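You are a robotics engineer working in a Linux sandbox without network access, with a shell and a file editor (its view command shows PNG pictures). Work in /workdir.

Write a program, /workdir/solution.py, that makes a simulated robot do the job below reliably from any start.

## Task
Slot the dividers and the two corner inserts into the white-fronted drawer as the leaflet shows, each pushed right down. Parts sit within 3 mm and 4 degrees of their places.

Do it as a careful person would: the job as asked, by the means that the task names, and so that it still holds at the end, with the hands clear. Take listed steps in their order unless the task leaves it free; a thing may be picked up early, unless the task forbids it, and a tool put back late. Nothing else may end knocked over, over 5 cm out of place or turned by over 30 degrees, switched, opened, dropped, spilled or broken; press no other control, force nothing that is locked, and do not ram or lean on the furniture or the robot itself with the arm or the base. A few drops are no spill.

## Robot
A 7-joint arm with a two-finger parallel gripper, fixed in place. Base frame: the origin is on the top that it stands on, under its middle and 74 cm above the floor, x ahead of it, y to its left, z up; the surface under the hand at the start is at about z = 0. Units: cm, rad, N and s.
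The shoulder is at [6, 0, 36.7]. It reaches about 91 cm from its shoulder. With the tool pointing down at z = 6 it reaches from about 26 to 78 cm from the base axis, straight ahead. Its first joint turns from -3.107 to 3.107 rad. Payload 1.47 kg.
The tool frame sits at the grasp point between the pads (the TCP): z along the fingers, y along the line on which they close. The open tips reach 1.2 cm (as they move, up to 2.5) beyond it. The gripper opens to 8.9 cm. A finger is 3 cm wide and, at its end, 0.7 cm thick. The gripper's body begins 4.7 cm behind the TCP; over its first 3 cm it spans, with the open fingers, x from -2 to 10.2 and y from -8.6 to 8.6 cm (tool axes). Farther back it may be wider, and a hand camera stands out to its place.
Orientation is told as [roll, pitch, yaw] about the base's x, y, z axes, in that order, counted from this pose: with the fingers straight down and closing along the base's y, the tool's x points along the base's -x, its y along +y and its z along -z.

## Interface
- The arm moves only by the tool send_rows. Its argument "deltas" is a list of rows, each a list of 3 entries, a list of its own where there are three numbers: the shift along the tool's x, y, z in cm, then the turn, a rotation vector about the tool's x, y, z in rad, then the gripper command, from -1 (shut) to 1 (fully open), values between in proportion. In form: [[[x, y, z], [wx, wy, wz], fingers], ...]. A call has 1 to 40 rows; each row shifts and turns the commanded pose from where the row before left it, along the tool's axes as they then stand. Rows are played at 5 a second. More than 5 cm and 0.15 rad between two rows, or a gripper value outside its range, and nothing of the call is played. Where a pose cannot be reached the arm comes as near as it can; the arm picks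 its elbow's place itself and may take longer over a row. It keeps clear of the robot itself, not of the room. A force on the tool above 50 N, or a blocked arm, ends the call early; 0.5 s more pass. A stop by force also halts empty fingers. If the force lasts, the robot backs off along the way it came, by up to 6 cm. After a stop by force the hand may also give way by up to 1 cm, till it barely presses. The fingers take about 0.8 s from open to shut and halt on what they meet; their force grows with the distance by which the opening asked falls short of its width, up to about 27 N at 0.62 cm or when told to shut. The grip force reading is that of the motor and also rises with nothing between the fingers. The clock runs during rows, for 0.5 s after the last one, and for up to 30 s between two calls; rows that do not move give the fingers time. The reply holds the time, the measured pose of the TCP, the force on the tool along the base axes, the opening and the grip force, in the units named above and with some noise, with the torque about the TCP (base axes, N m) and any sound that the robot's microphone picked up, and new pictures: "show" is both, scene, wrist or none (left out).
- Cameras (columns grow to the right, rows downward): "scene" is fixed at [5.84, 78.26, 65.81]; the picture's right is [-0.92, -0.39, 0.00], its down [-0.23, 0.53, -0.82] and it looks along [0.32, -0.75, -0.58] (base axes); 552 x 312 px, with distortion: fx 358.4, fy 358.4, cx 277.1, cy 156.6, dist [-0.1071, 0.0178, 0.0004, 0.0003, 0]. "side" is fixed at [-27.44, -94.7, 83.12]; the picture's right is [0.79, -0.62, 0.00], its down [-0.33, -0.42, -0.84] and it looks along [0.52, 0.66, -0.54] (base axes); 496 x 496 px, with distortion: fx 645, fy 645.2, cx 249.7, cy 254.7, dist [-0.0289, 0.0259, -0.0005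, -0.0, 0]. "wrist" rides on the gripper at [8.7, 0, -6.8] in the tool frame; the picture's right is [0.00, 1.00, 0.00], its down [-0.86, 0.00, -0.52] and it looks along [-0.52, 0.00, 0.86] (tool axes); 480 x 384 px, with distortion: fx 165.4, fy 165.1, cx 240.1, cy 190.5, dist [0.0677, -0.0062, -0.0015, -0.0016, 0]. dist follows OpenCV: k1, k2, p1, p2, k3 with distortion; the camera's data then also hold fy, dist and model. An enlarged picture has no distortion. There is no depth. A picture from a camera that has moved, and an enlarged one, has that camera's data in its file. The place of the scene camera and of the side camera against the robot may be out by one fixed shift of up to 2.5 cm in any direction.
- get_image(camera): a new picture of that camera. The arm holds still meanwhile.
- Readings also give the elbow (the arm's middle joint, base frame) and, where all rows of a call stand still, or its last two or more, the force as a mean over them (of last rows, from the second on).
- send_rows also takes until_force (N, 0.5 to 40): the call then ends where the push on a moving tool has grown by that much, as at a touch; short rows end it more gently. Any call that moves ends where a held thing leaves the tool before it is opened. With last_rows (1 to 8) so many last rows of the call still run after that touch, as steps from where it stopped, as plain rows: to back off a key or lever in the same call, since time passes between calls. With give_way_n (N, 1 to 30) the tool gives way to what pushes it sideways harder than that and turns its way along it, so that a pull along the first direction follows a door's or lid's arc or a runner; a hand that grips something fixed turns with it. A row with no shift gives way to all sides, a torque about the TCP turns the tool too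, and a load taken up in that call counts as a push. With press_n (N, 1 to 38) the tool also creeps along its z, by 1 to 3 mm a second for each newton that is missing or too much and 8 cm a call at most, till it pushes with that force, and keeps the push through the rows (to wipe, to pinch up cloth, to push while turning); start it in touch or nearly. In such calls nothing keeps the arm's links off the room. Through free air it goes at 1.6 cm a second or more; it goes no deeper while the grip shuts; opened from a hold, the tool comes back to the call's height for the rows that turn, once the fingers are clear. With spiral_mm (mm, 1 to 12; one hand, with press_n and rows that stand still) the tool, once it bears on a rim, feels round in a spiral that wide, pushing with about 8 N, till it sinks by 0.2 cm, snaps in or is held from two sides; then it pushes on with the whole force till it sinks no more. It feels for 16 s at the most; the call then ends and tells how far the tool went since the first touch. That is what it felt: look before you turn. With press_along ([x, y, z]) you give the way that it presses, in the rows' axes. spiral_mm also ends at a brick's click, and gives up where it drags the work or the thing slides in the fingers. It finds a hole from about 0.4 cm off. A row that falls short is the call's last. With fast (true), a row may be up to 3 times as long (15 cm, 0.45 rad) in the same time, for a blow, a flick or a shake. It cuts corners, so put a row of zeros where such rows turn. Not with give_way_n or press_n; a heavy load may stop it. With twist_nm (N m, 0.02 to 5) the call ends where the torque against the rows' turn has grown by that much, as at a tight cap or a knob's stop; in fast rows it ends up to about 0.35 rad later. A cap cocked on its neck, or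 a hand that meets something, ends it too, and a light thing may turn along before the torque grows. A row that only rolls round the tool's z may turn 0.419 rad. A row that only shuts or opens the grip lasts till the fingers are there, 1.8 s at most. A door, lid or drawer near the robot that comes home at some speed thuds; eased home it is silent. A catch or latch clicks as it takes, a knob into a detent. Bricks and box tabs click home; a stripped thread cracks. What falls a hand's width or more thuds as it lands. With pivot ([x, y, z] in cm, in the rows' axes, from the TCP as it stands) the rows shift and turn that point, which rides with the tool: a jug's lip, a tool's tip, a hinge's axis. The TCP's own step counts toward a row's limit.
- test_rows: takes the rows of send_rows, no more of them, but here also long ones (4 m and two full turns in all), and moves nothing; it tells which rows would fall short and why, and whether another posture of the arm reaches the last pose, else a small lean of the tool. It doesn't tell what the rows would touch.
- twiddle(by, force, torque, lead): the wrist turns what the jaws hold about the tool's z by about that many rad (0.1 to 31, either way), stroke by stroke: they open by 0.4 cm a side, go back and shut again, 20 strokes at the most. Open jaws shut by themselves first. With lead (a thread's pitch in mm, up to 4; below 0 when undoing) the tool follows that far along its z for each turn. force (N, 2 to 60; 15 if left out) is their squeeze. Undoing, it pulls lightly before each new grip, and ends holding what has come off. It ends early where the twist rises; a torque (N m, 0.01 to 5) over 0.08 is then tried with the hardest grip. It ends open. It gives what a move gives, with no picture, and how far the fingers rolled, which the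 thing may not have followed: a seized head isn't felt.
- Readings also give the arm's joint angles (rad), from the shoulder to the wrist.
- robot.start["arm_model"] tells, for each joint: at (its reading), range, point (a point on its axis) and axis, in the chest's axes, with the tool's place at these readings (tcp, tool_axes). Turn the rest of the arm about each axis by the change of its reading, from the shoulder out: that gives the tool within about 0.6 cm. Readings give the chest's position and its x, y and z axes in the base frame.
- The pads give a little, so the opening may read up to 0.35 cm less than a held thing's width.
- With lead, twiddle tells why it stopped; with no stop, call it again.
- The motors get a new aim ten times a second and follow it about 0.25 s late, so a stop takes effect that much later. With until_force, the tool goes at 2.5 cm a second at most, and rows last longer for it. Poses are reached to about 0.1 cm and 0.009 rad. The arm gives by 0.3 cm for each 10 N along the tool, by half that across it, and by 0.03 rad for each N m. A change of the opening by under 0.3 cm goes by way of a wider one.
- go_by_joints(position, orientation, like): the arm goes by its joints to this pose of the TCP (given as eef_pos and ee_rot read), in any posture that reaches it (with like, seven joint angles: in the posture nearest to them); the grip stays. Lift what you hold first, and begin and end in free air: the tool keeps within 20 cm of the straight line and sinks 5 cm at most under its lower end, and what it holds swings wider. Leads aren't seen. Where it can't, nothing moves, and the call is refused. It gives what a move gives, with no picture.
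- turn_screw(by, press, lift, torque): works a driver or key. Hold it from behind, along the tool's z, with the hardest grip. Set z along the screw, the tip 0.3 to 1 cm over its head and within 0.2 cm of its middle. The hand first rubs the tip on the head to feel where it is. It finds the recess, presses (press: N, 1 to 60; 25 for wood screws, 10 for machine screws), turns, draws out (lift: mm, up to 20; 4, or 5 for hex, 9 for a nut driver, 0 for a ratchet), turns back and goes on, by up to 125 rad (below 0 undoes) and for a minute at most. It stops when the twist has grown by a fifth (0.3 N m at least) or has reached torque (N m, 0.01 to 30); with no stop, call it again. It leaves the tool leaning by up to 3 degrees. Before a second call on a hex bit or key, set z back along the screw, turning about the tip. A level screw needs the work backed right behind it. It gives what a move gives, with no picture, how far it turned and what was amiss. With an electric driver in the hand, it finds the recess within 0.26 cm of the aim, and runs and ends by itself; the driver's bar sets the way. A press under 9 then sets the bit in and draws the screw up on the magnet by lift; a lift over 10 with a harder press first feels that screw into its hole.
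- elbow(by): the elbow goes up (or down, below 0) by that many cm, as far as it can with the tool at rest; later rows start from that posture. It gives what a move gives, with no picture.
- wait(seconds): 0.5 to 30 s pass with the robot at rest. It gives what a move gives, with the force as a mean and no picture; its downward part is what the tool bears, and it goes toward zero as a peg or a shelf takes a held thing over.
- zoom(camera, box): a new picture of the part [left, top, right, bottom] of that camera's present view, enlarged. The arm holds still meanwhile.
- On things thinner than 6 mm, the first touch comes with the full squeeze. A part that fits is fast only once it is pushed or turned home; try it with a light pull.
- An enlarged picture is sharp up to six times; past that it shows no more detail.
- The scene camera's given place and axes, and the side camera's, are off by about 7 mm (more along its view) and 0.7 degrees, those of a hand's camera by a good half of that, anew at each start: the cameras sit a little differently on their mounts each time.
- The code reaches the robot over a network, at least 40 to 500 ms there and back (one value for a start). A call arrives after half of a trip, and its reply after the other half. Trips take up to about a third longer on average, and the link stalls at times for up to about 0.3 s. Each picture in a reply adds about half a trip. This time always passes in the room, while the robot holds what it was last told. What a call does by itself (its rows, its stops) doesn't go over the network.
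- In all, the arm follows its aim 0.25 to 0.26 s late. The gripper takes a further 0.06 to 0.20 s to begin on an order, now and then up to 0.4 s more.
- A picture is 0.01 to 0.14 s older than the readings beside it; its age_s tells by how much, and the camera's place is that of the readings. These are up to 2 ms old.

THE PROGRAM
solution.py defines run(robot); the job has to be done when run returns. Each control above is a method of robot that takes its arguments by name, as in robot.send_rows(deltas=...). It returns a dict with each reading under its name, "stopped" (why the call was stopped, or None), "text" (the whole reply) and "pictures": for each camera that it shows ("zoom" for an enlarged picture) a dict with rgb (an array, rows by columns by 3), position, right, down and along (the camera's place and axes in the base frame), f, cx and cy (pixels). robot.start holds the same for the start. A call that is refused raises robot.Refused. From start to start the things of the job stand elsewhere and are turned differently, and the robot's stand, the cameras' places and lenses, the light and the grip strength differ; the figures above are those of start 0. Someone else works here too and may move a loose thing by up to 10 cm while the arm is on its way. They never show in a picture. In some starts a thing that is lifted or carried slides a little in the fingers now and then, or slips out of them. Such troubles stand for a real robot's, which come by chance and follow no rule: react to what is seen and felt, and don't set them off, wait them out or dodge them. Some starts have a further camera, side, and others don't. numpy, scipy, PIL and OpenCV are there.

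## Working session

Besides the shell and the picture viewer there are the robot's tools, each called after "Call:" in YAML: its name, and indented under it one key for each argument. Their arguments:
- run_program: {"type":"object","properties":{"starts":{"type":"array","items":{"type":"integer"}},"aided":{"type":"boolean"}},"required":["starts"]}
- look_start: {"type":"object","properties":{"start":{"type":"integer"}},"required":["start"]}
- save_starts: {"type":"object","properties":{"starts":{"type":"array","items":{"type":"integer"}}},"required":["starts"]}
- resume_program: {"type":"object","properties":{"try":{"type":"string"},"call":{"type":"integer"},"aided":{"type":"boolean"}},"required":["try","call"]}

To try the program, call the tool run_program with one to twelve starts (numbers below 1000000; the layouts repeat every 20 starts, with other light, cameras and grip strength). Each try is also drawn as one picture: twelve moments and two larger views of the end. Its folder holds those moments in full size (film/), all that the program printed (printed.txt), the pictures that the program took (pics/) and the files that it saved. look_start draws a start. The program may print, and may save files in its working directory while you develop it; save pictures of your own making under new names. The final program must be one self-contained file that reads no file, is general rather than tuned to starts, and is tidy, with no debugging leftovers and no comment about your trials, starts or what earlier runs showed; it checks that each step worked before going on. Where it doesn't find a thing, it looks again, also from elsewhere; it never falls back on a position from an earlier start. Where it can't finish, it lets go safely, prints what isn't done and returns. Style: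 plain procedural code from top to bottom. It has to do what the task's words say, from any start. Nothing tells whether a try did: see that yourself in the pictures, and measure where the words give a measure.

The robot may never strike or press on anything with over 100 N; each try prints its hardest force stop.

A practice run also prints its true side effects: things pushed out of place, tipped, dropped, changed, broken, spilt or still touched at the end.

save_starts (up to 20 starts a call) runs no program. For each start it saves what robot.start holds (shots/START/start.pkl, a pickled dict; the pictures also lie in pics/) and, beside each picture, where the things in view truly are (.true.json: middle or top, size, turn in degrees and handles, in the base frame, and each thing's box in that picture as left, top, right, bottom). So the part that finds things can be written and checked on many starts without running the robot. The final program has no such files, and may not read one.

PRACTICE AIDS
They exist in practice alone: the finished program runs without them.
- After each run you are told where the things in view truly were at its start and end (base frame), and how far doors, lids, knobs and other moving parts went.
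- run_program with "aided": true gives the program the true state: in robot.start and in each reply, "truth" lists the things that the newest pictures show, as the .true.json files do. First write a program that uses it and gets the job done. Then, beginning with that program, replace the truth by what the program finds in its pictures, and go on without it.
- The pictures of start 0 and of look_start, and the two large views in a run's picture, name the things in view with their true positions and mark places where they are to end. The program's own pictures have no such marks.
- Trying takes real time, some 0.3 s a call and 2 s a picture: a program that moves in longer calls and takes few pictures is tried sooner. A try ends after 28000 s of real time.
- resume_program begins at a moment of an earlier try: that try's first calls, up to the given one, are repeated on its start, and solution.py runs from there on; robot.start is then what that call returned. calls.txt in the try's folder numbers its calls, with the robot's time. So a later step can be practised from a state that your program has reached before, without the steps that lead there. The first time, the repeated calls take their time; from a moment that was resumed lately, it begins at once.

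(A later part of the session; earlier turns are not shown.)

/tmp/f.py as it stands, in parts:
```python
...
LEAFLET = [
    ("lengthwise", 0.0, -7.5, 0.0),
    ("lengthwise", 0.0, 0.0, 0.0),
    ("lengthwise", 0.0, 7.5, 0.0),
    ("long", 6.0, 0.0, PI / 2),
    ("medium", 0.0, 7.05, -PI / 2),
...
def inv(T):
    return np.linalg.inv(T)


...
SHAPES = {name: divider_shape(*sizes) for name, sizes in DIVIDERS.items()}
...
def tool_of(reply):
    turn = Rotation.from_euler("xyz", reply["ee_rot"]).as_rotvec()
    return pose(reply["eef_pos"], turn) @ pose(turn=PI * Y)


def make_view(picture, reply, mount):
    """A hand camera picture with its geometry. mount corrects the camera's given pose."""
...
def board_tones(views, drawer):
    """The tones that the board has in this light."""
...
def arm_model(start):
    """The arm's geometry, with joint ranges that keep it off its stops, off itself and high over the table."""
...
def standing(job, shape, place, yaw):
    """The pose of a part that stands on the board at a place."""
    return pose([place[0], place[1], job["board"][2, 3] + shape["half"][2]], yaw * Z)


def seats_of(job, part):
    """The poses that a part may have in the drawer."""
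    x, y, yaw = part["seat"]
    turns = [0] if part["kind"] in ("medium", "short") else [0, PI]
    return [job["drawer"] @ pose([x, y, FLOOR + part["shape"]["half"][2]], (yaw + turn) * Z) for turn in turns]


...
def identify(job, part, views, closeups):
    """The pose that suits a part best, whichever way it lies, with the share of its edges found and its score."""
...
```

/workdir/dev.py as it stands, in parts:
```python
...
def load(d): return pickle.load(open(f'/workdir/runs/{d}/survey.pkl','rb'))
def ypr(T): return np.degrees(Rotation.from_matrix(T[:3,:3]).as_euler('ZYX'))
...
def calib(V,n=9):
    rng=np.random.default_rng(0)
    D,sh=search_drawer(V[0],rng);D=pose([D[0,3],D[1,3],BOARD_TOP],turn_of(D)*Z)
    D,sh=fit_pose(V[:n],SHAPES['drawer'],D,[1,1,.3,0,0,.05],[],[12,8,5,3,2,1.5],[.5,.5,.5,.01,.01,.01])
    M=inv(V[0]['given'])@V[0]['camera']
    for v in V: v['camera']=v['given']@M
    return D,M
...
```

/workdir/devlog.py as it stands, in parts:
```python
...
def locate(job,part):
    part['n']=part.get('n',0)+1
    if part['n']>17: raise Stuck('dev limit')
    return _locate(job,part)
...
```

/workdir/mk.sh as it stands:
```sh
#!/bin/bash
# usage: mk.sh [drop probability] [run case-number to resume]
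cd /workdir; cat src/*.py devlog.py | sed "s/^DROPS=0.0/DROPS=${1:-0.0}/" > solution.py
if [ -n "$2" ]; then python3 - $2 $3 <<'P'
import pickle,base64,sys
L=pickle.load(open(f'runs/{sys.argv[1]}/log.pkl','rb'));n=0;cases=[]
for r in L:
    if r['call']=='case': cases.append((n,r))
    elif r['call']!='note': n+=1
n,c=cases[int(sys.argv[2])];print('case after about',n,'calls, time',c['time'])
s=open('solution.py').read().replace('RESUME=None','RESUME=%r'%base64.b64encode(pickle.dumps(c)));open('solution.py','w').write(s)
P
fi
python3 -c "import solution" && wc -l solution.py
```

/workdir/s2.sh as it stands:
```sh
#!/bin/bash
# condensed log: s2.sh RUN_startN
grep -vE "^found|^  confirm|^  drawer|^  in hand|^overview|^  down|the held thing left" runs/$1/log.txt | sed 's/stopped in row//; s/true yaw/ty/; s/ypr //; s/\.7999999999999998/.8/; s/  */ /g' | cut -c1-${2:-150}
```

Call:
run_program:
  starts: [133,134,135,136,137,138,139,140,141,142,143,144]

```text
start 133: the program ran to its end; ended at 1688 s after 944 calls; force stops 0; side effects: none; picture: runs/034_start133/film.png
truly, at the start (base frame, cm): lengthwise divider middle [33.5, 14.8, 3.7], turned 0.0 degrees; lengthwise divider middle [33.5, 20.0, 3.7], turned 0.0 degrees; lengthwise divider middle [33.5, 25.2, 3.7], turned 0.0 degrees; long cross divider middle [33.5, -30.8, 3.7], turned 0.0 degrees; medium cross divider middle [26.7, -36.0, 3.7], turned 0.0 degrees; medium cross divider middle [26.7, -41.2, 3.7], turned 0.0 degrees; short cross divider middle [44.0, -36.0, 3.7], turned 0.0 degrees; short cross divider middle [44.0, -41.2, 3.7], turned 0.0 degrees; corner insert middle [45.8, 32.2, 4.0], turned 48.0 degrees; corner insert middle [38.7, -49.2, 4.0], turned -44.0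 degrees; maple drawer box middle [33.5, -8.0, 5.0], turned -90.0 degrees; drawer job board middle [33.5, -8.0, 1.0], turned -90.0 degrees; drawer leaflet middle [62.3, -7.5, 13.3], turned -89.0 degrees
truly, at the end (base frame, cm): lengthwise divider middle [34.3, -0.5, 4.5], turned -180.0 degrees; lengthwise divider middle [34.3, -8.0, 4.5], turned 0.0 degrees; lengthwise divider middle [34.4, -15.5, 4.5], turned 0.0 degrees; long cross divider middle [40.3, -8.0, 4.5], turned 90.0 degrees; medium cross divider middle [34.4, -1.0, 4.5], turned -90.0 degrees; medium cross divider middle [28.4, -15.1, 4.5], turned 90.0 degrees; short cross divider middle [28.4, 2.8, 4.5], turned -90.0 degrees; short cross divider middle [34.4, -18.8, 4.5], turned 90.0 degrees; corner insert middle [43.4, 3.4, 4.8], turned 90.0 degrees; corner insert middle [43.6, -19.4, 4.8], turned 90.0 degrees; maple drawer box middle [33.5, -8.0, 5.0], turned -90.0 degrees; drawer job board middle [33.5, -8.0, 1.0], turned -90.0 degrees; drawer leaflet middle [62.3, -7.5, 13.3], turned -89.0 degrees

start 134: the program ran to its end; ended at 1064 s after 573 calls; force stops 0; side effects: none; picture: runs/034_start134/film.png
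truly, at the start (base frame, cm): lengthwise divider middle [33.5, 14.8, 3.7], turned 0.0 degrees; lengthwise divider middle [33.5, 20.0, 3.7], turned 0.0 degrees; lengthwise divider middle [33.5, 25.2, 3.7], turned 0.0 degrees; long cross divider middle [33.5, -30.8, 3.7], turned 0.0 degrees; medium cross divider middle [26.7, -36.0, 3.7], turned 0.0 degrees; medium cross divider middle [26.7, -41.2, 3.7], turned 0.0 degrees; short cross divider middle [44.0, -36.0, 3.7], turned 0.0 degrees; short cross divider middle [44.0, -41.2, 3.7], turned 0.0 degrees; corner insert middle [41.7, 30.9, 4.0], turned 85.0 degrees; corner insert middle [40.8, -50.0, 4.0], turned 12.0 degrees; maple drawer box middle [33.5, -8.0, 5.0], turned -90.0 degrees; drawer leaflet middle [61.8, -8.0, 13.3], turned -90.0 degrees; drawer job board middle [33.5, -8.0, 1.0], turned -90.0 degrees
truly, at the end (base frame, cm): lengthwise divider middle [34.3, -15.2, 4.5], turned 0.0 degrees; lengthwise divider middle [34.4, -7.7, 4.5], turned 0.0 degrees; lengthwise divider middle [34.4, -0.2, 4.5], turned 0.0 degrees; long cross divider middle [40.3, -7.7, 4.5], turned 90.0 degrees; medium cross divider middle [34.3, -0.7, 4.5], turned -90.0 degrees; medium cross divider middle [28.4, -14.8, 4.5], turned 90.0 degrees; short cross divider middle [28.4, 3.0, 4.5], turned -90.0 degrees; short cross divider middle [34.4, -18.5, 4.5], turned 90.0 degrees; corner insert middle [43.3, 3.7, 4.8], turned 90.0 degrees; corner insert middle [43.6, -19.1, 4.8], turned 90.0 degrees; maple drawer box middle [33.5, -7.7, 5.0], turned -90.0 degrees; drawer job board middle [33.5, -8.0, 1.0], turned -90.0 degrees; drawer leaflet middle [61.8, -8.0, 13.3], turned -90.0 degrees

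start 135: the program ran to its end; ended at 593 s after 312 calls; force stops 0; side effects: none; picture: runs/034_start135/film.png
truly, at the start (base frame, cm): lengthwise divider middle [33.5, 14.8, 3.7], turned 0.0 degrees; lengthwise divider middle [33.5, 20.0, 3.7], turned 0.0 degrees; lengthwise divider middle [33.5, 25.2, 3.7], turned 0.0 degrees; long cross divider middle [33.5, -30.8, 3.7], turned 0.0 degrees; medium cross divider middle [26.7, -36.0, 3.7], turned 0.0 degrees; medium cross divider middle [26.7, -41.2, 3.7], turned 0.0 degrees; short cross divider middle [44.0, -36.0, 3.7], turned 0.0 degrees; short cross divider middle [44.0, -41.2, 3.7], turned 0.0 degrees; corner insert middle [37.0, 31.5, 4.0], turned 47.0 degrees; corner insert middle [38.5, -48.2, 4.0], turned 0.0 degrees; drawer leaflet middle [61.8, -8.0, 13.3], turned -90.0 degrees; maple drawer box middle [33.5, -8.0, 5.0], turned -90.0 degrees; drawer job board middle [33.5, -8.0, 1.0], turned -90.0 degrees
truly, at the end (base frame, cm): lengthwise divider middle [34.3, -15.4, 4.5], turned 0.0 degrees; lengthwise divider middle [34.3, -8.0, 4.5], turned 0.0 degrees; lengthwise divider middle [34.4, -0.4, 4.5], turned 0.0 degrees; long cross divider middle [40.4, -8.0, 4.5], turned 90.0 degrees; medium cross divider middle [34.4, -1.0, 4.5], turned -90.0 degrees; medium cross divider middle [28.4, -15.0, 4.5], turned 90.0 degrees; short cross divider middle [28.4, 2.8, 4.5], turned -90.0 degrees; short cross divider middle [34.4, -18.7, 4.5], turned 90.0 degrees; corner insert middle [43.6, 3.3, 4.8], turned -90.0 degrees; corner insert middle [43.5, -19.4, 4.8], turned 90.0 degrees; maple drawer box middle [33.5, -8.0, 5.0], turned -90.0 degrees; drawer job board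 middle [33.5, -8.0, 1.0], turned -90.0 degrees; drawer leaflet middle [61.8, -8.0, 13.3], turned -90.0 degrees

start 136: the program ran to its end; ended at 626 s after 300 calls; force stops 0; side effects: none; picture: runs/034_start136/film.png
truly, at the start (base frame, cm): lengthwise divider middle [33.5, 14.8, 3.7], turned 0.0 degrees; lengthwise divider middle [33.5, 20.0, 3.7], turned 0.0 degrees; lengthwise divider middle [33.5, 25.2, 3.7], turned 0.0 degrees; long cross divider middle [33.5, -30.8, 3.7], turned 0.0 degrees; medium cross divider middle [26.7, -36.0, 3.7], turned 0.0 degrees; medium cross divider middle [26.7, -41.2, 3.7], turned 0.0 degrees; short cross divider middle [44.0, -36.0, 3.7], turned 0.0 degrees; short cross divider middle [44.0, -41.2, 3.7], turned 0.0 degrees; corner insert middle [44.6, 31.6, 4.0], turned 131.0 degrees; corner insert middle [35.5, -49.2, 4.0], turned 17.0 degrees; drawer leaflet middle [62.0, -8.0, 13.3], turned -91.0 degrees; maple drawer box middle [33.5, -8.0, 5.0], turned -90.0 degrees; drawer job board middle [33.5, -8.0, 1.0], turned -90.0 degrees
truly, at the end (base frame, cm): lengthwise divider middle [34.4, -15.5, 4.5], turned 0.0 degrees; lengthwise divider middle [34.4, -8.0, 4.5], turned 0.0 degrees; lengthwise divider middle [34.3, -0.5, 4.5], turned 0.0 degrees; long cross divider middle [40.3, -8.0, 4.5], turned 90.0 degrees; medium cross divider middle [34.3, -1.0, 4.5], turned -90.0 degrees; medium cross divider middle [28.4, -15.1, 4.5], turned 90.0 degrees; short cross divider middle [28.3, 2.7, 4.5], turned -90.0 degrees; short cross divider middle [34.3, -18.8, 4.5], turned 90.0 degrees; corner insert middle [43.6, 3.5, 4.8], turned 90.0 degrees; corner insert middle [43.5, -19.4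, 4.8], turned 90.0 degrees; drawer leaflet middle [62.0, -8.0, 13.3], turned -91.0 degrees; maple drawer box middle [33.5, -8.0, 5.0], turned -90.0 degrees; drawer job board middle [33.5, -8.0, 1.0], turned -90.0 degrees

start 137: the program ran to its end; ended at 639 s after 332 calls; force stops 0; side effects: none; picture: runs/034_start137/film.png
truly, at the start (base frame, cm): lengthwise divider middle [33.5, 9.8, 3.7], turned 0.0 degrees; lengthwise divider middle [33.5, 15.0, 3.7], turned 0.0 degrees; lengthwise divider middle [33.5, 20.2, 3.7], turned 0.0 degrees; long cross divider middle [33.5, -35.8, 3.7], turned 0.0 degrees; medium cross divider middle [26.7, -41.0, 3.7], turned 0.0 degrees; medium cross divider middle [26.7, -46.2, 3.7], turned 0.0 degrees; short cross divider middle [44.0, -41.0, 3.7], turned 0.0 degrees; short cross divider middle [44.0, -46.2, 3.7], turned 0.0 degrees; corner insert middle [38.5, 27.2, 4.0], turned 0.0 degrees; corner insert middle [38.5, -53.2, 4.0], turned 0.0 degrees; maple drawer box middle [33.5, -13.0, 5.0], turned -90.0 degrees; drawer job board middle [33.5, -13.0, 1.0], turned -90.0 degrees; drawer leaflet middle [61.8, -13.0, 13.3], turned -90.0 degrees
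truly, at the end (base frame, cm): lengthwise divider middle [34.3, -20.5, 4.5], turned 0.0 degrees; lengthwise divider middle [34.3, -13.0, 4.5], turned 0.0 degrees; lengthwise divider middle [34.3, -5.4, 4.5], turned 0.0 degrees; long cross divider middle [40.3, -12.9, 4.5], turned 90.0 degrees; medium cross divider middle [34.3, -5.9, 4.5], turned -90.0 degrees; medium cross divider middle [28.3, -20.0, 4.5], turned 90.0 degrees; short cross divider middle [28.3, -2.2, 4.5], turned -90.0 degrees; short cross divider middle [34.3, -23.8, 4.5], turned 90.0 degrees; corner insert middle [43.6, -1.6, 4.8], turned -90.0 degrees; corner insert middle [43.6, -24.4, 4.8], turned 90.0 degrees; maple drawer box middle [33.5, -13.0, 5.0], turned -90.0 degrees; drawer job board middle [33.5, -13.0, 1.0], turned -90.0 degrees; drawer leaflet middle [61.8, -13.0, 13.3], turned -90.0 degrees

start 138: the program ran to its end; ended at 628 s after 302 calls; force stops 0; side effects: none; picture: runs/034_start138/film.png
truly, at the start (base frame, cm): lengthwise divider middle [33.5, 14.8, 3.7], turned 0.0 degrees; lengthwise divider middle [33.5, 20.0, 3.7], turned 0.0 degrees; lengthwise divider middle [33.5, 25.2, 3.7], turned 0.0 degrees; long cross divider middle [33.5, -30.8, 3.7], turned 0.0 degrees; medium cross divider middle [26.7, -36.0, 3.7], turned 0.0 degrees; medium cross divider middle [26.7, -41.2, 3.7], turned 0.0 degrees; short cross divider middle [44.0, -36.0, 3.7], turned 0.0 degrees; short cross divider middle [44.0, -41.2, 3.7], turned 0.0 degrees; corner insert middle [38.5, 32.2, 4.0], turned 0.0 degrees; corner insert middle [38.5, -48.2, 4.0], turned 0.0 degrees; drawer leaflet middle [61.8, -8.0, 13.3], turned -90.0 degrees; maple drawer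 box middle [33.5, -8.0, 5.0], turned -90.0 degrees; drawer job board middle [33.5, -8.0, 1.0], turned -90.0 degrees
truly, at the end (base frame, cm): lengthwise divider middle [34.3, -15.5, 4.5], turned 0.0 degrees; lengthwise divider middle [34.3, -8.0, 4.5], turned 0.0 degrees; lengthwise divider middle [34.3, -0.5, 4.5], turned 0.0 degrees; long cross divider middle [40.3, -8.0, 4.5], turned 90.0 degrees; medium cross divider middle [34.3, -1.0, 4.5], turned -90.0 degrees; medium cross divider middle [28.3, -15.0, 4.5], turned 90.0 degrees; short cross divider middle [28.3, 2.7, 4.5], turned -90.0 degrees; short cross divider middle [34.3, -18.8, 4.5], turned 90.0 degrees; corner insert middle [43.6, 3.4, 4.8], turned -90.0 degrees; corner insert middle [43.5, -19.4, 4.8], turned 90.0 degrees; maple drawer box middle [33.5, -8.0, 5.0], turned -90.0 degrees; drawer job board middle [33.5, -8.0, 1.0], turned -90.0 degrees; drawer leaflet middle [61.8, -8.0, 13.3], turned -90.0 degrees

start 139: the program ran to its end; ended at 728 s after 377 calls; force stops 0; side effects: none; picture: runs/034_start139/film.png
truly, at the start (base frame, cm): lengthwise divider middle [33.5, 4.8, 3.7], turned 0.0 degrees; lengthwise divider middle [33.5, 10.0, 3.7], turned 0.0 degrees; lengthwise divider middle [33.5, 15.2, 3.7], turned 0.0 degrees; long cross divider middle [33.5, -40.8, 3.7], turned 0.0 degrees; medium cross divider middle [26.7, -46.0, 3.7], turned 0.0 degrees; medium cross divider middle [26.7, -51.2, 3.7], turned 0.0 degrees; short cross divider middle [44.0, -46.0, 3.7], turned 0.0 degrees; short cross divider middle [44.0, -51.2, 3.7], turned 0.0 degrees; corner insert middle [37.9, 20.8, 4.0], turned -180.0 degrees; corner insert middle [38.5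, -58.2, 4.0], turned 0.0 degrees; maple drawer box middle [33.5, -18.0, 5.0], turned -90.0 degrees; drawer job board middle [33.5, -18.0, 1.0], turned -90.0 degrees; drawer leaflet middle [62.6, -19.2, 13.3], turned -89.0 degrees
truly, at the end (base frame, cm): lengthwise divider middle [34.3, -25.5, 4.5], turned 0.0 degrees; lengthwise divider middle [34.3, -18.0, 4.5], turned 0.0 degrees; lengthwise divider middle [34.3, -10.5, 4.5], turned 0.0 degrees; long cross divider middle [40.3, -18.0, 4.5], turned 90.0 degrees; medium cross divider middle [34.3, -11.0, 4.5], turned -90.0 degrees; medium cross divider middle [28.3, -25.0, 4.5], turned 90.0 degrees; short cross divider middle [28.3, -7.2, 4.5], turned -90.0 degrees; short cross divider middle [34.3, -28.8, 4.5], turned 90.0 degrees; corner insert middle [43.6, -6.5, 4.8], turned 90.0 degrees; corner insert middle [43.6, -29.4, 4.8], turned 90.0 degrees; maple drawer box middle [33.5, -18.0, 5.0], turned -90.0 degrees; drawer leaflet middle [62.6, -19.2, 13.3], turned -89.0 degrees; drawer job board middle [33.5, -18.0, 1.0], turned -90.0 degrees

start 140: the program ran to its end; ended at 614 s after 334 calls; force stops 0; side effects: none; picture: runs/034_start140/film.png
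truly, at the start (base frame, cm): lengthwise divider middle [33.5, 24.8, 3.7], turned 0.0 degrees; lengthwise divider middle [33.5, 30.0, 3.7], turned 0.0 degrees; lengthwise divider middle [33.5, 35.2, 3.7], turned 0.0 degrees; long cross divider middle [33.5, -20.8, 3.7], turned 0.0 degrees; medium cross divider middle [26.7, -26.0, 3.7], turned 0.0 degrees; medium cross divider middle [26.7, -31.2, 3.7], turned 0.0 degrees; short cross divider middle [44.0, -26.0, 3.7], turned 0.0 degrees; short cross divider middle [44.0, -31.2, 3.7], turned 0.0 degrees; corner insert middle [44.9, 40.7, 4.0], turned -102.0 degrees; corner insert middle [42.2, -37.8, 4.0], turned 118.0 degrees; drawer leaflet middle [61.8, 2.0, 13.3], turned -90.0 degrees; maple drawer box middle [33.4, 2.0, 5.0], turned -90.0 degrees; drawer job board middle [33.5, 2.0, 1.0], turned -90.0 degrees
truly, at the end (base frame, cm): lengthwise divider middle [34.3, -5.5, 4.5], turned 0.0 degrees; lengthwise divider middle [34.3, 2.0, 4.5], turned 0.0 degrees; lengthwise divider middle [34.3, 9.5, 4.5], turned 0.0 degrees; long cross divider middle [40.3, 2.0, 4.5], turned 90.0 degrees; medium cross divider middle [34.3, 9.0, 4.5], turned -90.0 degrees; medium cross divider middle [28.3, -5.0, 4.5], turned 90.0 degrees; short cross divider middle [28.3, 12.8, 4.5], turned -90.0 degrees; short cross divider middle [34.3, -8.7, 4.5], turned 90.0 degrees; corner insert middle [43.5, 13.3, 4.8], turned -90.0 degrees; corner insert middle [43.6, -9.3, 4.8], turned -90.0 degrees; maple drawer box middle [33.5, 2.0, 5.0], turned -90.0 degrees; drawer job board middle [33.5, 2.0, 1.0], turned -90.0 degrees; drawer leaflet middle [61.8, 2.0, 13.3], turned -90.0 degrees

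start 141: the program ran to its end; ended at 571 s after 305 calls; force stops 0; side effects: none; picture: runs/034_start141/film.png
truly, at the start (base frame, cm): lengthwise divider middle [33.5, 4.8, 3.7], turned 0.0 degrees; lengthwise divider middle [33.5, 10.0, 3.7], turned 0.0 degrees; lengthwise divider middle [33.5, 15.2, 3.7], turned 0.0 degrees; long cross divider middle [33.5, -40.8, 3.7], turned 0.0 degrees; medium cross divider middle [26.7, -46.0, 3.7], turned 0.0 degrees; medium cross divider middle [26.7, -51.2, 3.7], turned 0.0 degrees; short cross divider middle [44.0, -46.0, 3.7], turned 0.0 degrees; short cross divider middle [44.0, -51.2, 3.7], turned 0.0 degrees; corner insert middle [47.0, 21.6, 4.0], turned -124.0 degrees; corner insert middle [35.6, -60.6, 4.0], turned 99.0 degrees; drawer leaflet middle [61.8, -18.0, 13.3], turned -90.0 degrees; maple drawer box middle [33.5, -18.0, 5.0], turned -90.0 degrees; drawer job board middle [33.5, -18.0, 1.0], turned -90.0 degrees
truly, at the end (base frame, cm): lengthwise divider middle [34.4, -25.5, 4.5], turned 0.0 degrees; lengthwise divider middle [34.4, -18.0, 4.5], turned 0.0 degrees; lengthwise divider middle [34.3, -10.5, 4.5], turned 0.0 degrees; long cross divider middle [40.3, -18.0, 4.5], turned 90.0 degrees; medium cross divider middle [34.3, -10.9, 4.5], turned -90.0 degrees; medium cross divider middle [28.4, -25.0, 4.5], turned 90.0 degrees; short cross divider middle [28.3, -7.2, 4.5], turned -90.0 degrees; short cross divider middle [34.4, -28.7, 4.5], turned 90.0 degrees; corner insert middle [43.6, -6.6, 4.8], turned -90.0 degrees; corner insert middle [43.5, -29.3, 4.8], turned -90.0 degrees; maple drawer box middle [33.5, -18.0, 5.0], turned -90.0 degrees; drawer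 job board middle [33.5, -18.0, 1.0], turned -90.0 degrees; drawer leaflet middle [61.8, -18.0, 13.3], turned -90.0 degrees

start 142: the program ran to its end; ended at 624 s after 313 calls; force stops 0; side effects: none; picture: runs/034_start142/film.png
truly, at the start (base frame, cm): lengthwise divider middle [33.5, 24.8, 3.7], turned 0.0 degrees; lengthwise divider middle [33.5, 30.0, 3.7], turned 0.0 degrees; lengthwise divider middle [33.5, 35.2, 3.7], turned 0.0 degrees; long cross divider middle [33.5, -20.8, 3.7], turned 0.0 degrees; medium cross divider middle [26.7, -26.0, 3.7], turned 0.0 degrees; medium cross divider middle [26.7, -31.2, 3.7], turned 0.0 degrees; short cross divider middle [44.0, -26.0, 3.7], turned 0.0 degrees; short cross divider middle [44.0, -31.2, 3.7], turned 0.0 degrees; corner insert middle [38.5, 42.2, 4.0], turned 0.0 degrees; corner insert middle [41.2, -40.4, 4.0], turned -92.0 degrees; drawer leaflet middle [61.8, 0.4, 13.3], turned -90.0 degrees; maple drawer box middle [33.4, 2.0, 5.0], turned -90.0 degrees; drawer job board middle [33.5, 2.0, 1.0], turned -90.0 degrees
truly, at the end (base frame, cm): lengthwise divider middle [34.3, -5.5, 4.5], turned 0.0 degrees; lengthwise divider middle [34.3, 2.0, 4.5], turned 0.0 degrees; lengthwise divider middle [34.3, 9.5, 4.5], turned 0.0 degrees; long cross divider middle [40.3, 2.0, 4.5], turned 90.0 degrees; medium cross divider middle [34.3, 9.0, 4.5], turned -90.0 degrees; medium cross divider middle [28.3, -5.0, 4.5], turned 90.0 degrees; short cross divider middle [28.3, 12.8, 4.5], turned -90.0 degrees; short cross divider middle [34.4, -8.8, 4.5], turned 90.0 degrees; corner insert middle [43.5, 13.4, 4.8], turned -90.0 degrees; corner insert middle [43.5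, -9.4, 4.8], turned -90.0 degrees; maple drawer box middle [33.5, 2.0, 5.0], turned -90.0 degrees; drawer job board middle [33.5, 2.0, 1.0], turned -90.0 degrees; drawer leaflet middle [61.8, 0.4, 13.3], turned -90.0 degrees

start 143: the program ran to its end; ended at 565 s after 302 calls; force stops 0; side effects: none; picture: runs/034_start143/film.png
truly, at the start (base frame, cm): lengthwise divider middle [33.5, 9.8, 3.7], turned 0.0 degrees; lengthwise divider middle [33.5, 15.0, 3.7], turned 0.0 degrees; lengthwise divider middle [33.5, 20.2, 3.7], turned 0.0 degrees; long cross divider middle [33.5, -35.8, 3.7], turned 0.0 degrees; medium cross divider middle [26.7, -41.0, 3.7], turned 0.0 degrees; medium cross divider middle [26.7, -46.2, 3.7], turned 0.0 degrees; short cross divider middle [44.0, -41.0, 3.7], turned 0.0 degrees; short cross divider middle [44.0, -46.2, 3.7], turned 0.0 degrees; corner insert middle [38.3, 25.6, 4.0], turned 160.0 degrees; corner insert middle [41.2, -53.1, 4.0], turned -178.0 degrees; maple drawer box middle [33.5, -13.0, 5.0], turned -90.0 degrees; drawer leaflet middle [61.8, -13.0, 13.3], turned -90.0 degrees; drawer job board middle [33.5, -13.0, 1.0], turned -90.0 degrees
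truly, at the end (base frame, cm): lengthwise divider middle [34.3, -20.5, 4.5], turned 0.0 degrees; lengthwise divider middle [34.3, -13.0, 4.5], turned 0.0 degrees; lengthwise divider middle [34.3, -5.5, 4.5], turned 0.0 degrees; long cross divider middle [40.3, -13.0, 4.5], turned 90.0 degrees; medium cross divider middle [34.3, -6.0, 4.5], turned -90.0 degrees; medium cross divider middle [28.3, -20.0, 4.5], turned 90.0 degrees; short cross divider middle [28.3, -2.2, 4.5], turned -90.0 degrees; short cross divider middle [34.3, -23.8, 4.5], turned 90.0 degrees; corner insert middle [43.6, -1.6, 4.8], turned 90.0 degrees; corner insert middle [43.4, -24.4, 4.8], turned -90.0 degrees; maple drawer box middle [33.5, -13.0, 5.0], turned -90.0 degrees; drawer job board middle [33.5, -13.0, 1.0], turned -90.0 degrees; drawer leaflet middle [61.8, -13.0, 13.3], turned -90.0 degrees

start 144: the program ran to its end; ended at 579 s after 308 calls; force stops 0; side effects: none; picture: runs/034_start144/film.png
truly, at the start (base frame, cm): lengthwise divider middle [33.5, 19.8, 3.7], turned 0.0 degrees; lengthwise divider middle [33.5, 25.0, 3.7], turned 0.0 degrees; lengthwise divider middle [33.5, 30.2, 3.7], turned 0.0 degrees; long cross divider middle [33.5, -25.8, 3.7], turned 0.0 degrees; medium cross divider middle [26.7, -31.0, 3.7], turned 0.0 degrees; medium cross divider middle [26.7, -36.2, 3.7], turned 0.0 degrees; short cross divider middle [44.0, -31.0, 3.7], turned 0.0 degrees; short cross divider middle [44.0, -36.2, 3.7], turned 0.0 degrees; corner insert middle [38.5, 37.2, 4.0], turned 0.0 degrees; corner insert middle [38.5, -43.2, 4.0], turned 0.0 degrees; maple drawer box middle [33.5, -3.0, 5.0], turned -90.0 degrees; drawer leaflet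 middle [61.8, -3.0, 13.3], turned -90.0 degrees; drawer job board middle [33.5, -3.0, 1.0], turned -90.0 degrees
truly, at the end (base frame, cm): lengthwise divider middle [34.3, -10.4, 4.5], turned 0.0 degrees; lengthwise divider middle [34.3, -2.9, 4.5], turned 0.0 degrees; lengthwise divider middle [34.3, 4.6, 4.5], turned 0.0 degrees; long cross divider middle [40.3, -2.9, 4.5], turned 90.0 degrees; medium cross divider middle [34.3, 4.1, 4.5], turned -90.0 degrees; medium cross divider middle [28.4, -9.9, 4.5], turned 90.0 degrees; short cross divider middle [28.3, 7.8, 4.5], turned -90.0 degrees; short cross divider middle [34.3, -13.7, 4.5], turned 90.0 degrees; corner insert middle [43.3, 8.4, 4.8], turned -90.0 degrees; corner insert middle [43.6, -14.4, 4.8], turned 90.0 degrees; maple drawer box middle [33.5, -3.0, 5.0], turned -90.0 degrees; drawer job board middle [33.5, -3.0, 1.0], turned -90.0 degrees; drawer leaflet middle [61.8, -3.0, 13.3], turned -90.0 degrees
```

```bash
cd /workdir && cat > zs.py <<'E'
import glob,cv2,numpy as np,sys
ims=[]
for d in sorted(glob.glob(f'runs/{sys.argv[1]}_start*')):
    s=d.split('start')[1]
    Z=sorted(glob.glob(f'{d}/pics/*zoom*.png'),key=lambda f:int(f.split('/')[-1].split('_')[0]))
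    T=[l.split()[1] for l in open(f'{d}/calls.txt') if 'zoom' in l]
    print(s,len(Z),T[::4],repr(open(f'{d}/printed.txt').read()[:200]))
    for f,t in list(zip(Z,T))[::4]:
        im=cv2.resize(cv2.imread(f),(250,200));cv2.putText(im,f'{s} {t}s',(5,18),0,0.6,(0,255,255),2);ims.append(im)
while len(ims)%6: ims.append(np.zeros((200,250,3),np.uint8))
if ims: cv2.imwrite(f'v/z{sys.argv[1]}.png',np.vstack([np.hstack(ims[k:k+6]) for k in range(0,len(ims),6)]))
E
python3 zs.py 034
```

```text
133 72 ['104.5', '140.3', '227.6', '323.2', '390.2', '452.5', '526.0', '597.8', '673.2', '753.1', '825.7', '906.3', '967.4', '1035.9', '1104.4', '1180.3', '1502.3', '1536.0'] ''
134 24 ['332.5', '377.6', '461.4', '540.3', '608.7', '826.5'] ''
135 0 [] ''
136 0 [] ''
137 4 ['253.0'] ''
138 0 [] ''
139 8 ['565.0', '601.0'] ''
140 4 ['145.9'] ''
141 0 [] ''
142 0 [] ''
143 0 [] ''
144 0 [] ''
```

View /workdir/v/z034.png

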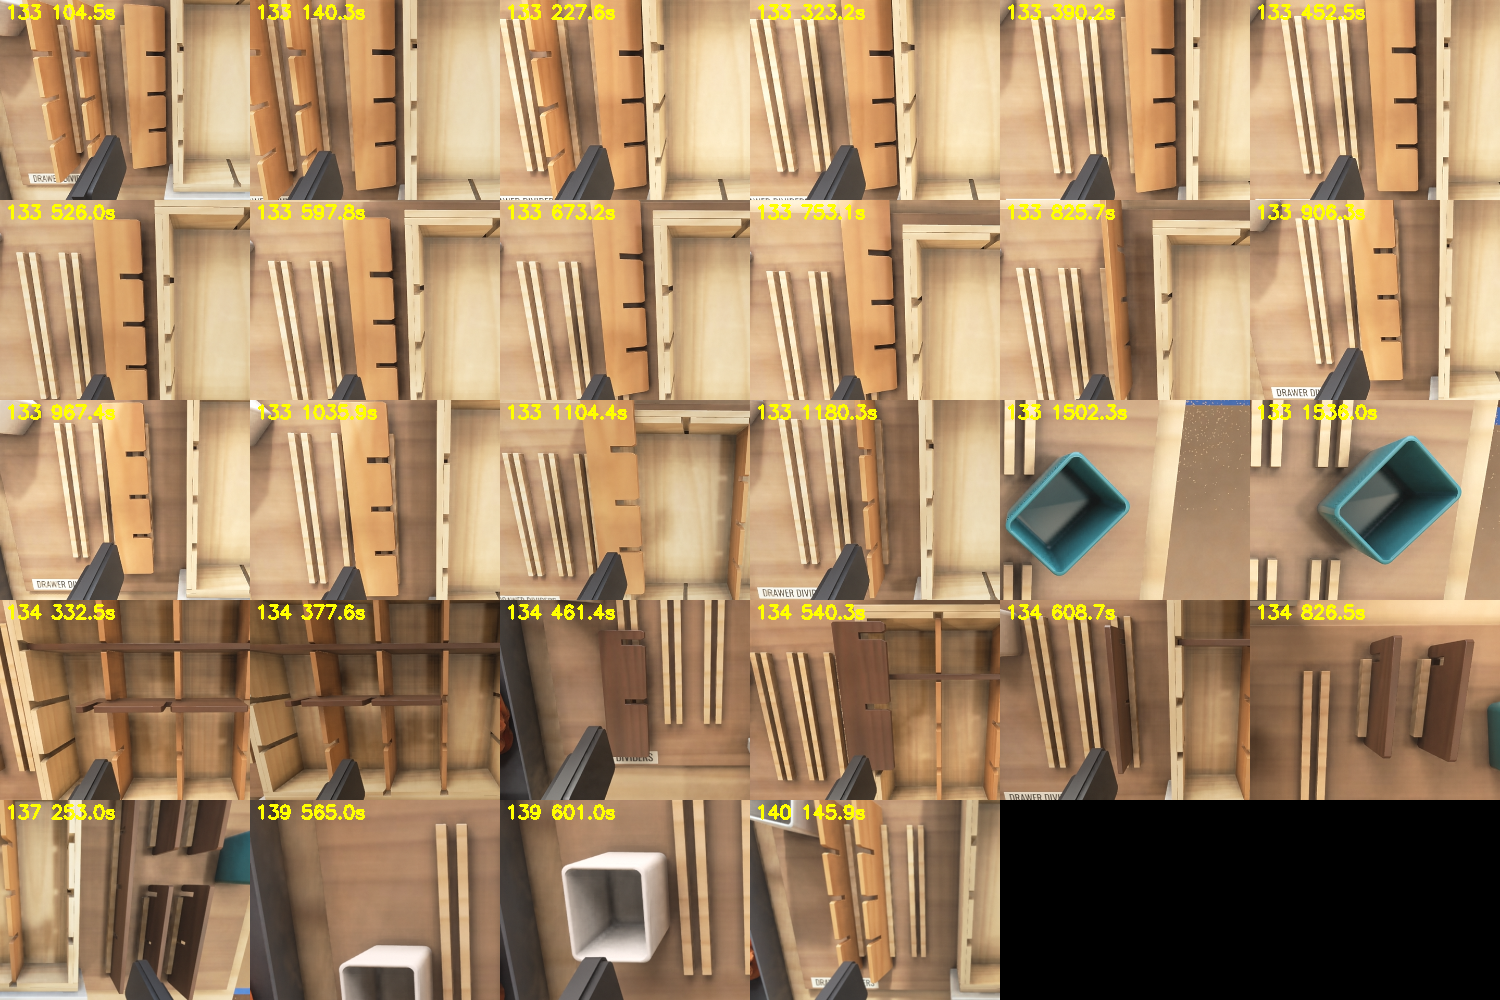

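```bash
cd /workdir && sed -i "s/part\['n'\]>17/part['n']>27/" devlog.py && ./mk.sh
```

```text
1849 solution.py
```

Call:
run_program:
  starts: [133,134]
  aided: true

```text
start 133: the program ran to its end; ended at 831 s after 468 calls; force stops 0; side effects: none; picture: runs/035_start133/film.png
truly, at the start (base frame, cm): lengthwise divider middle [33.5, 14.8, 3.7], turned 0.0 degrees; lengthwise divider middle [33.5, 20.0, 3.7], turned 0.0 degrees; lengthwise divider middle [33.5, 25.2, 3.7], turned 0.0 degrees; long cross divider middle [33.5, -30.8, 3.7], turned 0.0 degrees; medium cross divider middle [26.7, -36.0, 3.7], turned 0.0 degrees; medium cross divider middle [26.7, -41.2, 3.7], turned 0.0 degrees; short cross divider middle [44.0, -36.0, 3.7], turned 0.0 degrees; short cross divider middle [44.0, -41.2, 3.7], turned 0.0 degrees; corner insert middle [45.8, 32.2, 4.0], turned 48.0 degrees; corner insert middle [38.7, -49.2, 4.0], turned -44.0 degrees; maple drawer box middle [33.5, -8.0, 5.0], turned -90.0 degrees; drawer job board middle [33.5, -8.0, 1.0], turned -90.0 degrees; drawer leaflet middle [62.3, -7.5, 13.3], turned -89.0 degrees
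truly, at the end (base frame, cm): lengthwise divider middle [34.4, -15.5, 4.5], turned 0.0 degrees; lengthwise divider middle [34.4, -8.0, 4.5], turned 0.0 degrees; lengthwise divider middle [34.3, -0.5, 4.5], turned 0.0 degrees; long cross divider middle [40.3, -8.0, 4.5], turned 90.0 degrees; medium cross divider middle [34.4, -1.0, 4.5], turned -90.0 degrees; medium cross divider middle [28.4, -15.0, 4.5], turned 90.0 degrees; short cross divider middle [28.3, 2.8, 4.5], turned -90.0 degrees; short cross divider middle [34.4, -18.7, 4.5], turned 89.0 degrees; corner insert middle [43.6, 3.3, 4.8], turned 90.0 degrees; corner insert middle [43.5, -19.4, 4.8], turned 90.0 degrees; maple drawer box middle [33.5, -8.0, 5.0], turned -90.0 degrees; drawer job board middle [33.5, -8.0, 1.0], turned -90.0 degrees; drawer leaflet middle [62.3, -7.5, 13.3], turned -89.0 degrees

start 134: the program ran to its end; ended at 589 s after 314 calls; force stops 0; side effects: none; picture: runs/035_start134/film.png
truly, at the start (base frame, cm): lengthwise divider middle [33.5, 14.8, 3.7], turned 0.0 degrees; lengthwise divider middle [33.5, 20.0, 3.7], turned 0.0 degrees; lengthwise divider middle [33.5, 25.2, 3.7], turned 0.0 degrees; long cross divider middle [33.5, -30.8, 3.7], turned 0.0 degrees; medium cross divider middle [26.7, -36.0, 3.7], turned 0.0 degrees; medium cross divider middle [26.7, -41.2, 3.7], turned 0.0 degrees; short cross divider middle [44.0, -36.0, 3.7], turned 0.0 degrees; short cross divider middle [44.0, -41.2, 3.7], turned 0.0 degrees; corner insert middle [41.7, 30.9, 4.0], turned 85.0 degrees; corner insert middle [40.8, -50.0, 4.0], turned 12.0 degrees; maple drawer box middle [33.5, -8.0, 5.0], turned -90.0 degrees; drawer leaflet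 middle [61.8, -8.0, 13.3], turned -90.0 degrees; drawer job board middle [33.5, -8.0, 1.0], turned -90.0 degrees
truly, at the end (base frame, cm): lengthwise divider middle [34.4, -15.5, 4.5], turned 0.0 degrees; lengthwise divider middle [34.4, -8.0, 4.5], turned 0.0 degrees; lengthwise divider middle [34.3, -0.5, 4.5], turned 0.0 degrees; long cross divider middle [40.3, -8.0, 4.5], turned 90.0 degrees; medium cross divider middle [34.3, -1.0, 4.5], turned -90.0 degrees; medium cross divider middle [28.3, -15.0, 4.5], turned 90.0 degrees; short cross divider middle [28.3, 2.8, 4.5], turned -90.0 degrees; short cross divider middle [34.4, -18.7, 4.5], turned 90.0 degrees; corner insert middle [43.5, 3.4, 4.8], turned 91.0 degrees; corner insert middle [43.6, -19.3, 4.8], turned 90.0 degrees; maple drawer box middle [33.5, -8.0, 5.0], turned -90.0 degrees; drawer job board middle [33.5, -8.0, 1.0], turned -90.0 degrees; drawer leaflet middle [61.8, -8.0, 13.3], turned -90.0 degrees
```

```bash
cd /workdir && cp old/final034.py solution.py; for s in 133 134; do echo == $s; ./s2.sh 035_start$s 140 | grep -vE "sink|pressed|inspect|outcome|before|after|cup in hand|hover 0.[0-9]+ [0-9.]+ slant [01].0" | head -90; done
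```

```text
== 133
drawer [34.35 -7.97 0.91] 0.0035026420313845957 0.91
lengthwise 50.0
lengthwise 118.2
lengthwise 166.8
long 206.3
medium 253.3
medium 299.6
short 345.2
 ! elbow 376.1 [28.07, 4.56, 15.55] F [0.0, -0.2, -0.2] op 0.6 ['row 1'] []
short 395.2
 LOST 0.0 [43.67, -41.7, 15.68] 419.7
short 419.7
 search 0 1.04 0.62 at [ 46.3 -43.3 2.1] [37 -6 99] err [0.06 0.01 0.12] ty 37 tilt 98 443.1
 search 1 0.96 0.53 at [ 46.2 -43.3 2.1] [37 -6 99] err [0.04 0.02 0.12] ty 37 tilt 98 474.6
 neighbour 0.69 at [ 38.7 -49.2 4. ] [-44 0 0] err [ 0.01 0.02 -0. ] ty -44 tilt 0
 REGRASP
 hover 0.14 488.0 slant 9.0 grasp [ 0.44 1.55 -0. ] 5.5 8.3 to [ 37.57 -23.67 8.21]
 set down 0.21 5.5
short 510.4
 search 0 1.0 0.6 at [ 37.6 -23.5 8.2] [ 0 0 90] err [-0.01 0.06 0.04] ty 0 tilt 90 538.7
 REGRASP
 hover 0.63 556.1 slant 61.0 grasp [-0.63 0.7 3.18] 0.6 3.4 to [ 33.51 -30.77 3.66]
 set down 0.03 0.61
short 586.1
 search 0 0.44 0.54 at [ 33.5 -30.7 3.7] [0 0 0] err [-0.05 -0.03 -0.04] ty 0 tilt 0 609.9
 search 1 0.37 0.59 at [ 33.5 -30.7 3.8] [0 1 1] err [-0.07 0.04 0.06] ty 0 tilt 0 636.5
teal 681.3
white 731.0
VERDICT ok 830.8
end None
== 134
drawer [34.29 -7.96 0.91] 0.019233575779633204 0.88
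lengthwise 51.0
lengthwise 119.1
lengthwise 167.8
long 208.2
medium 271.0
medium 319.2
short 365.0
 ! elbow 396.3 [28.28, 4.76, 15.68] F [-0.4, 0.1, -0.8] op 0.61 ['row 1'] []
short 415.8
teal 462.6
white 508.9
VERDICT ok 588.6
end None
```

View /workdir/runs/034_start133/film.png

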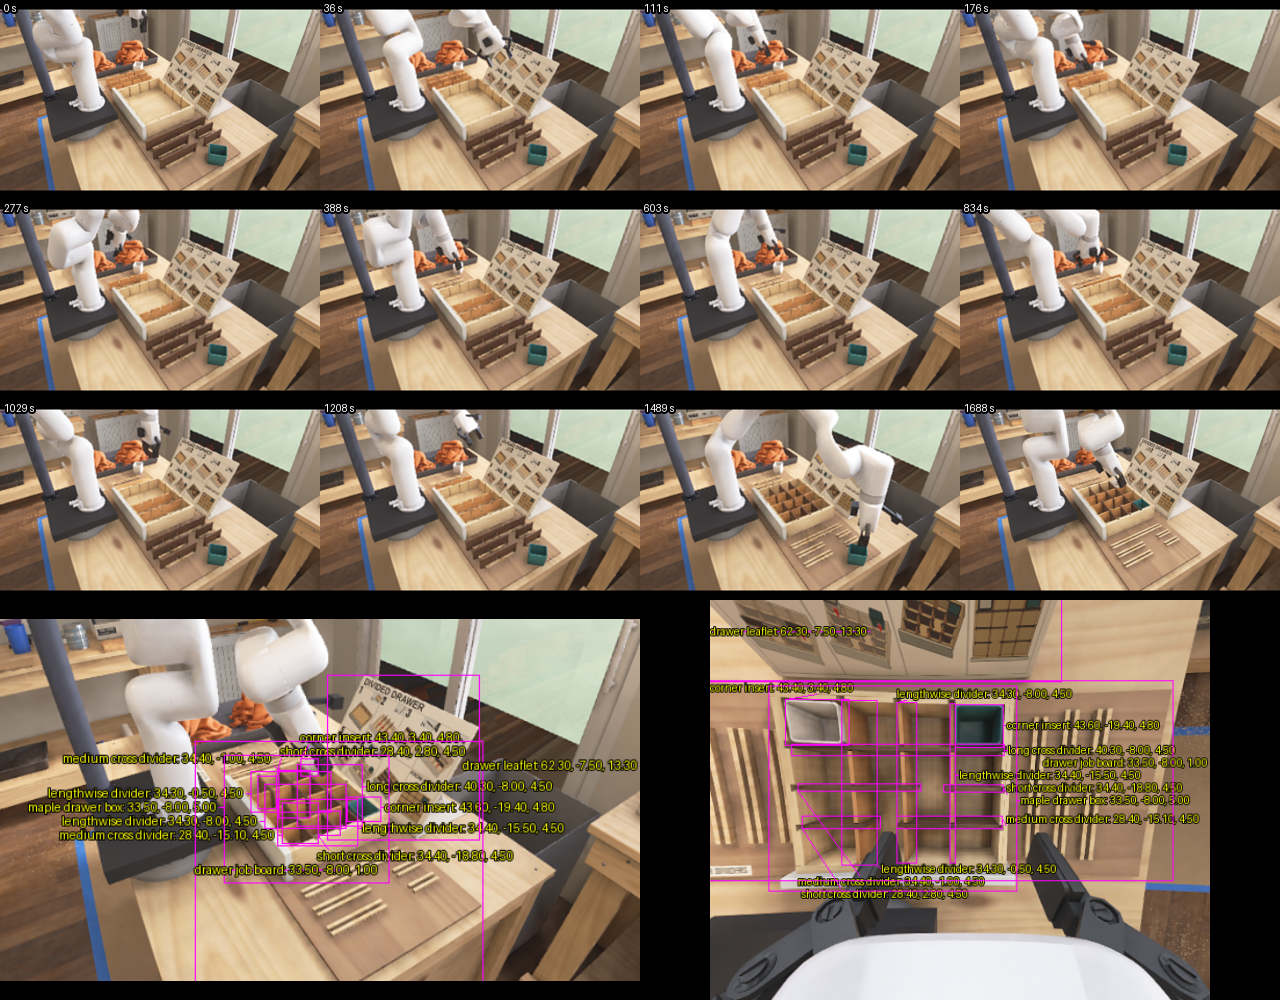

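```bash
cd /workdir && cat runs/034_start133/pics/$(ls runs/034_start133/pics | grep zoom.json | head -1); echo; ls runs/034_start133/pics | head -12; awk '$2>335 && $2<1110 && $4!="go_by_joints" && $4!="get_image" {printf "%s%s ",$2,substr($4,1,1)}' runs/034_start133/calls.txt | sed -E 's/([0-9.]+s [0-9.]+z )+/\n/g'
```

```text
{"position": [39.53, 6.02, 29.57], "right": [0.0, -1.0, 0.0018], "down": [-0.9701, 0.0004, 0.243], "along": [-0.243, -0.0018, -0.9701], "f": 360.6, "cx": 362.9, "cy": 190.4, "age_s": 0.033}
000_scene.json
000_scene.png
000_side.json
000_side.png
000_wrist.json
000_wrist.png
005_wrist.json
005_wrist.png
010_wrist.json
010_wrist.png
013_wrist.json
013_wrist.png

364.4s 367.8s 372.1s 375.9s 377.2s 378.4s 382.6s 
426.7s 430.1s 434.6s 438.4s 439.5s 440.7s 444.9s 
497.8s 501.1s 505.2s 509.0s 510.2s 511.2s 517.4s 
565.1s 568.4s 572.6s 576.4s 577.5s 578.5s 591.4s 
640.6s 644.0s 648.2s 651.2s 652.3s 653.3s 665.9s 
719.6s 722.8s 727.5s 729.9s 731.0s 732.0s 744.8s 
800.8s 805.0s 807.8s 809.6s 810.9s 811.9s 814.0s 815.2s 816.6s 
861.3s 864.5s 867.0s 868.8s 870.4s 879.0s 887.6s 889.0s 890.8s 892.9s 894.1s 895.5s 
947.3s 951.1s 953.9s 956.1s 957.5s 958.6s 960.0s 
1008.9s 1012.3s 1016.4s 1018.8s 1020.0s 1021.0s 1027.0s 
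1074.8s 1078.5s 1081.1s 1082.9s 1084.5s 1087.7s 1089.4s 1091.6s 1093.4s 1094.6s 1095.6s 
```

```bash
cd /workdir && cat > t59.py <<'E'
from t47 import *
import json
s=pickle.load(open('shots/0/start.pkl','rb'));v0=make_view(s['pictures']['wrist'],s,np.eye(4));C=inv(v0['given'])@v0['tool']
d='runs/034_start133/pics/'
F=sorted([f for f in os.listdir(d) if f.endswith(('wrist.json','zoom.json'))],key=lambda f:int(f.split('_')[0]))[1:]
def view(f,M=np.eye(4)):
    p=json.load(open(d+f));p['rgb']=cv2.imread(d+f[:-4]+'png')[:,:,::-1]
    v=make_view(p,s,M);v['tool']=v['given']@C;return v
V=[view(f) for f in F[:9]];D,M=calib(V)
job=dict(reply=s,aim=tool_of(s),arm=arm_model(s),board=D,drawer=D,rng=np.random.default_rng(0),shunned=[],light=board_tones(V,D),parts=[])
homes=[(33.5,14.8),(33.5,20),(33.5,25.2),(33.5,-30.8),(26.7,-36),(26.7,-41.2),(44,-36),(44,-41.2),(45.8,32.2),(38.7,-49.2)]
for (kind,*seat),h in zip(LEAFLET,homes):
    T=standing(job,SHAPES[kind],h,0);job['parts'].append(dict(kind=kind,shape=SHAPES[kind],pose=T,home=T,seat=None,settled=True,fitted=False,misses=[]))
for k,j in((2,0),(1,1),(0,2)):
    p=job['parts'][k];p['seat']=LEAFLET[j][1:];p['pose']=seats_of(job,p)[0];p['fitted']=k>0
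part=job['parts'][0]
Zi=[k for k,f in enumerate(F) if 'zoom' in f];out=[]
for g in range(3,15):
    ks=Zi[4*g:4*g+4];part['pose']=None
    T,sh,sc=identify(job,part,[view(F[k-1],M) for k in ks],[view(F[k],M) for k in ks])
    print(g,T[:3,3].round(2),ypr(T).round(1),round(sh,2),round(sc,2),flush=True);out.append(T)
job['reply']={k:v for k,v in s.items() if k!='pictures'}
pickle.dump((job,out),open('c133.pkl','wb'))
E
OMP_NUM_THREADS=1 timeout 560 python3 t59.py
```

```text
3 [33.6  12.55  2.02] [ -0.5   0.1 105. ] 0.79 0.98
4 [33.63 12.57  2.02] [-179.8    0.2 -105.2] 0.67 0.96
5 [33.74 13.63  2.33] [-179.9    0.   -90.7] 0.78 1.04
6 [34.69 13.63  2.34] [ 0.1  0.  91. ] 0.71 1.06
7 [35.87 13.62  2.34] [ 0.1  0.  90.8] 0.71 1.02
8 [38.09 13.44  2.19] [-180.    -0.2 -110.5] 0.72 0.93
9 [39.74 13.44  2.19] [-179.9    0.  -110.7] 0.72 0.93
10 [39.72 13.34  3.72] [   0.2    0.2 -179.8] 0.82 0.84
11 [33.66 16.54  2.31] [-178.9   -0.   -90.4] 0.73 0.68
12 [33.5  16.59  2.31] [-178.8   -0.   -90.1] 0.71 0.66
13 [34.35 16.73  2.33] [-178.7    0.1  -90.8] 0.62 0.66
14 [37.43  7.8   8.27] [-179.6   -0.   -90.3] 0.77 0.66
```

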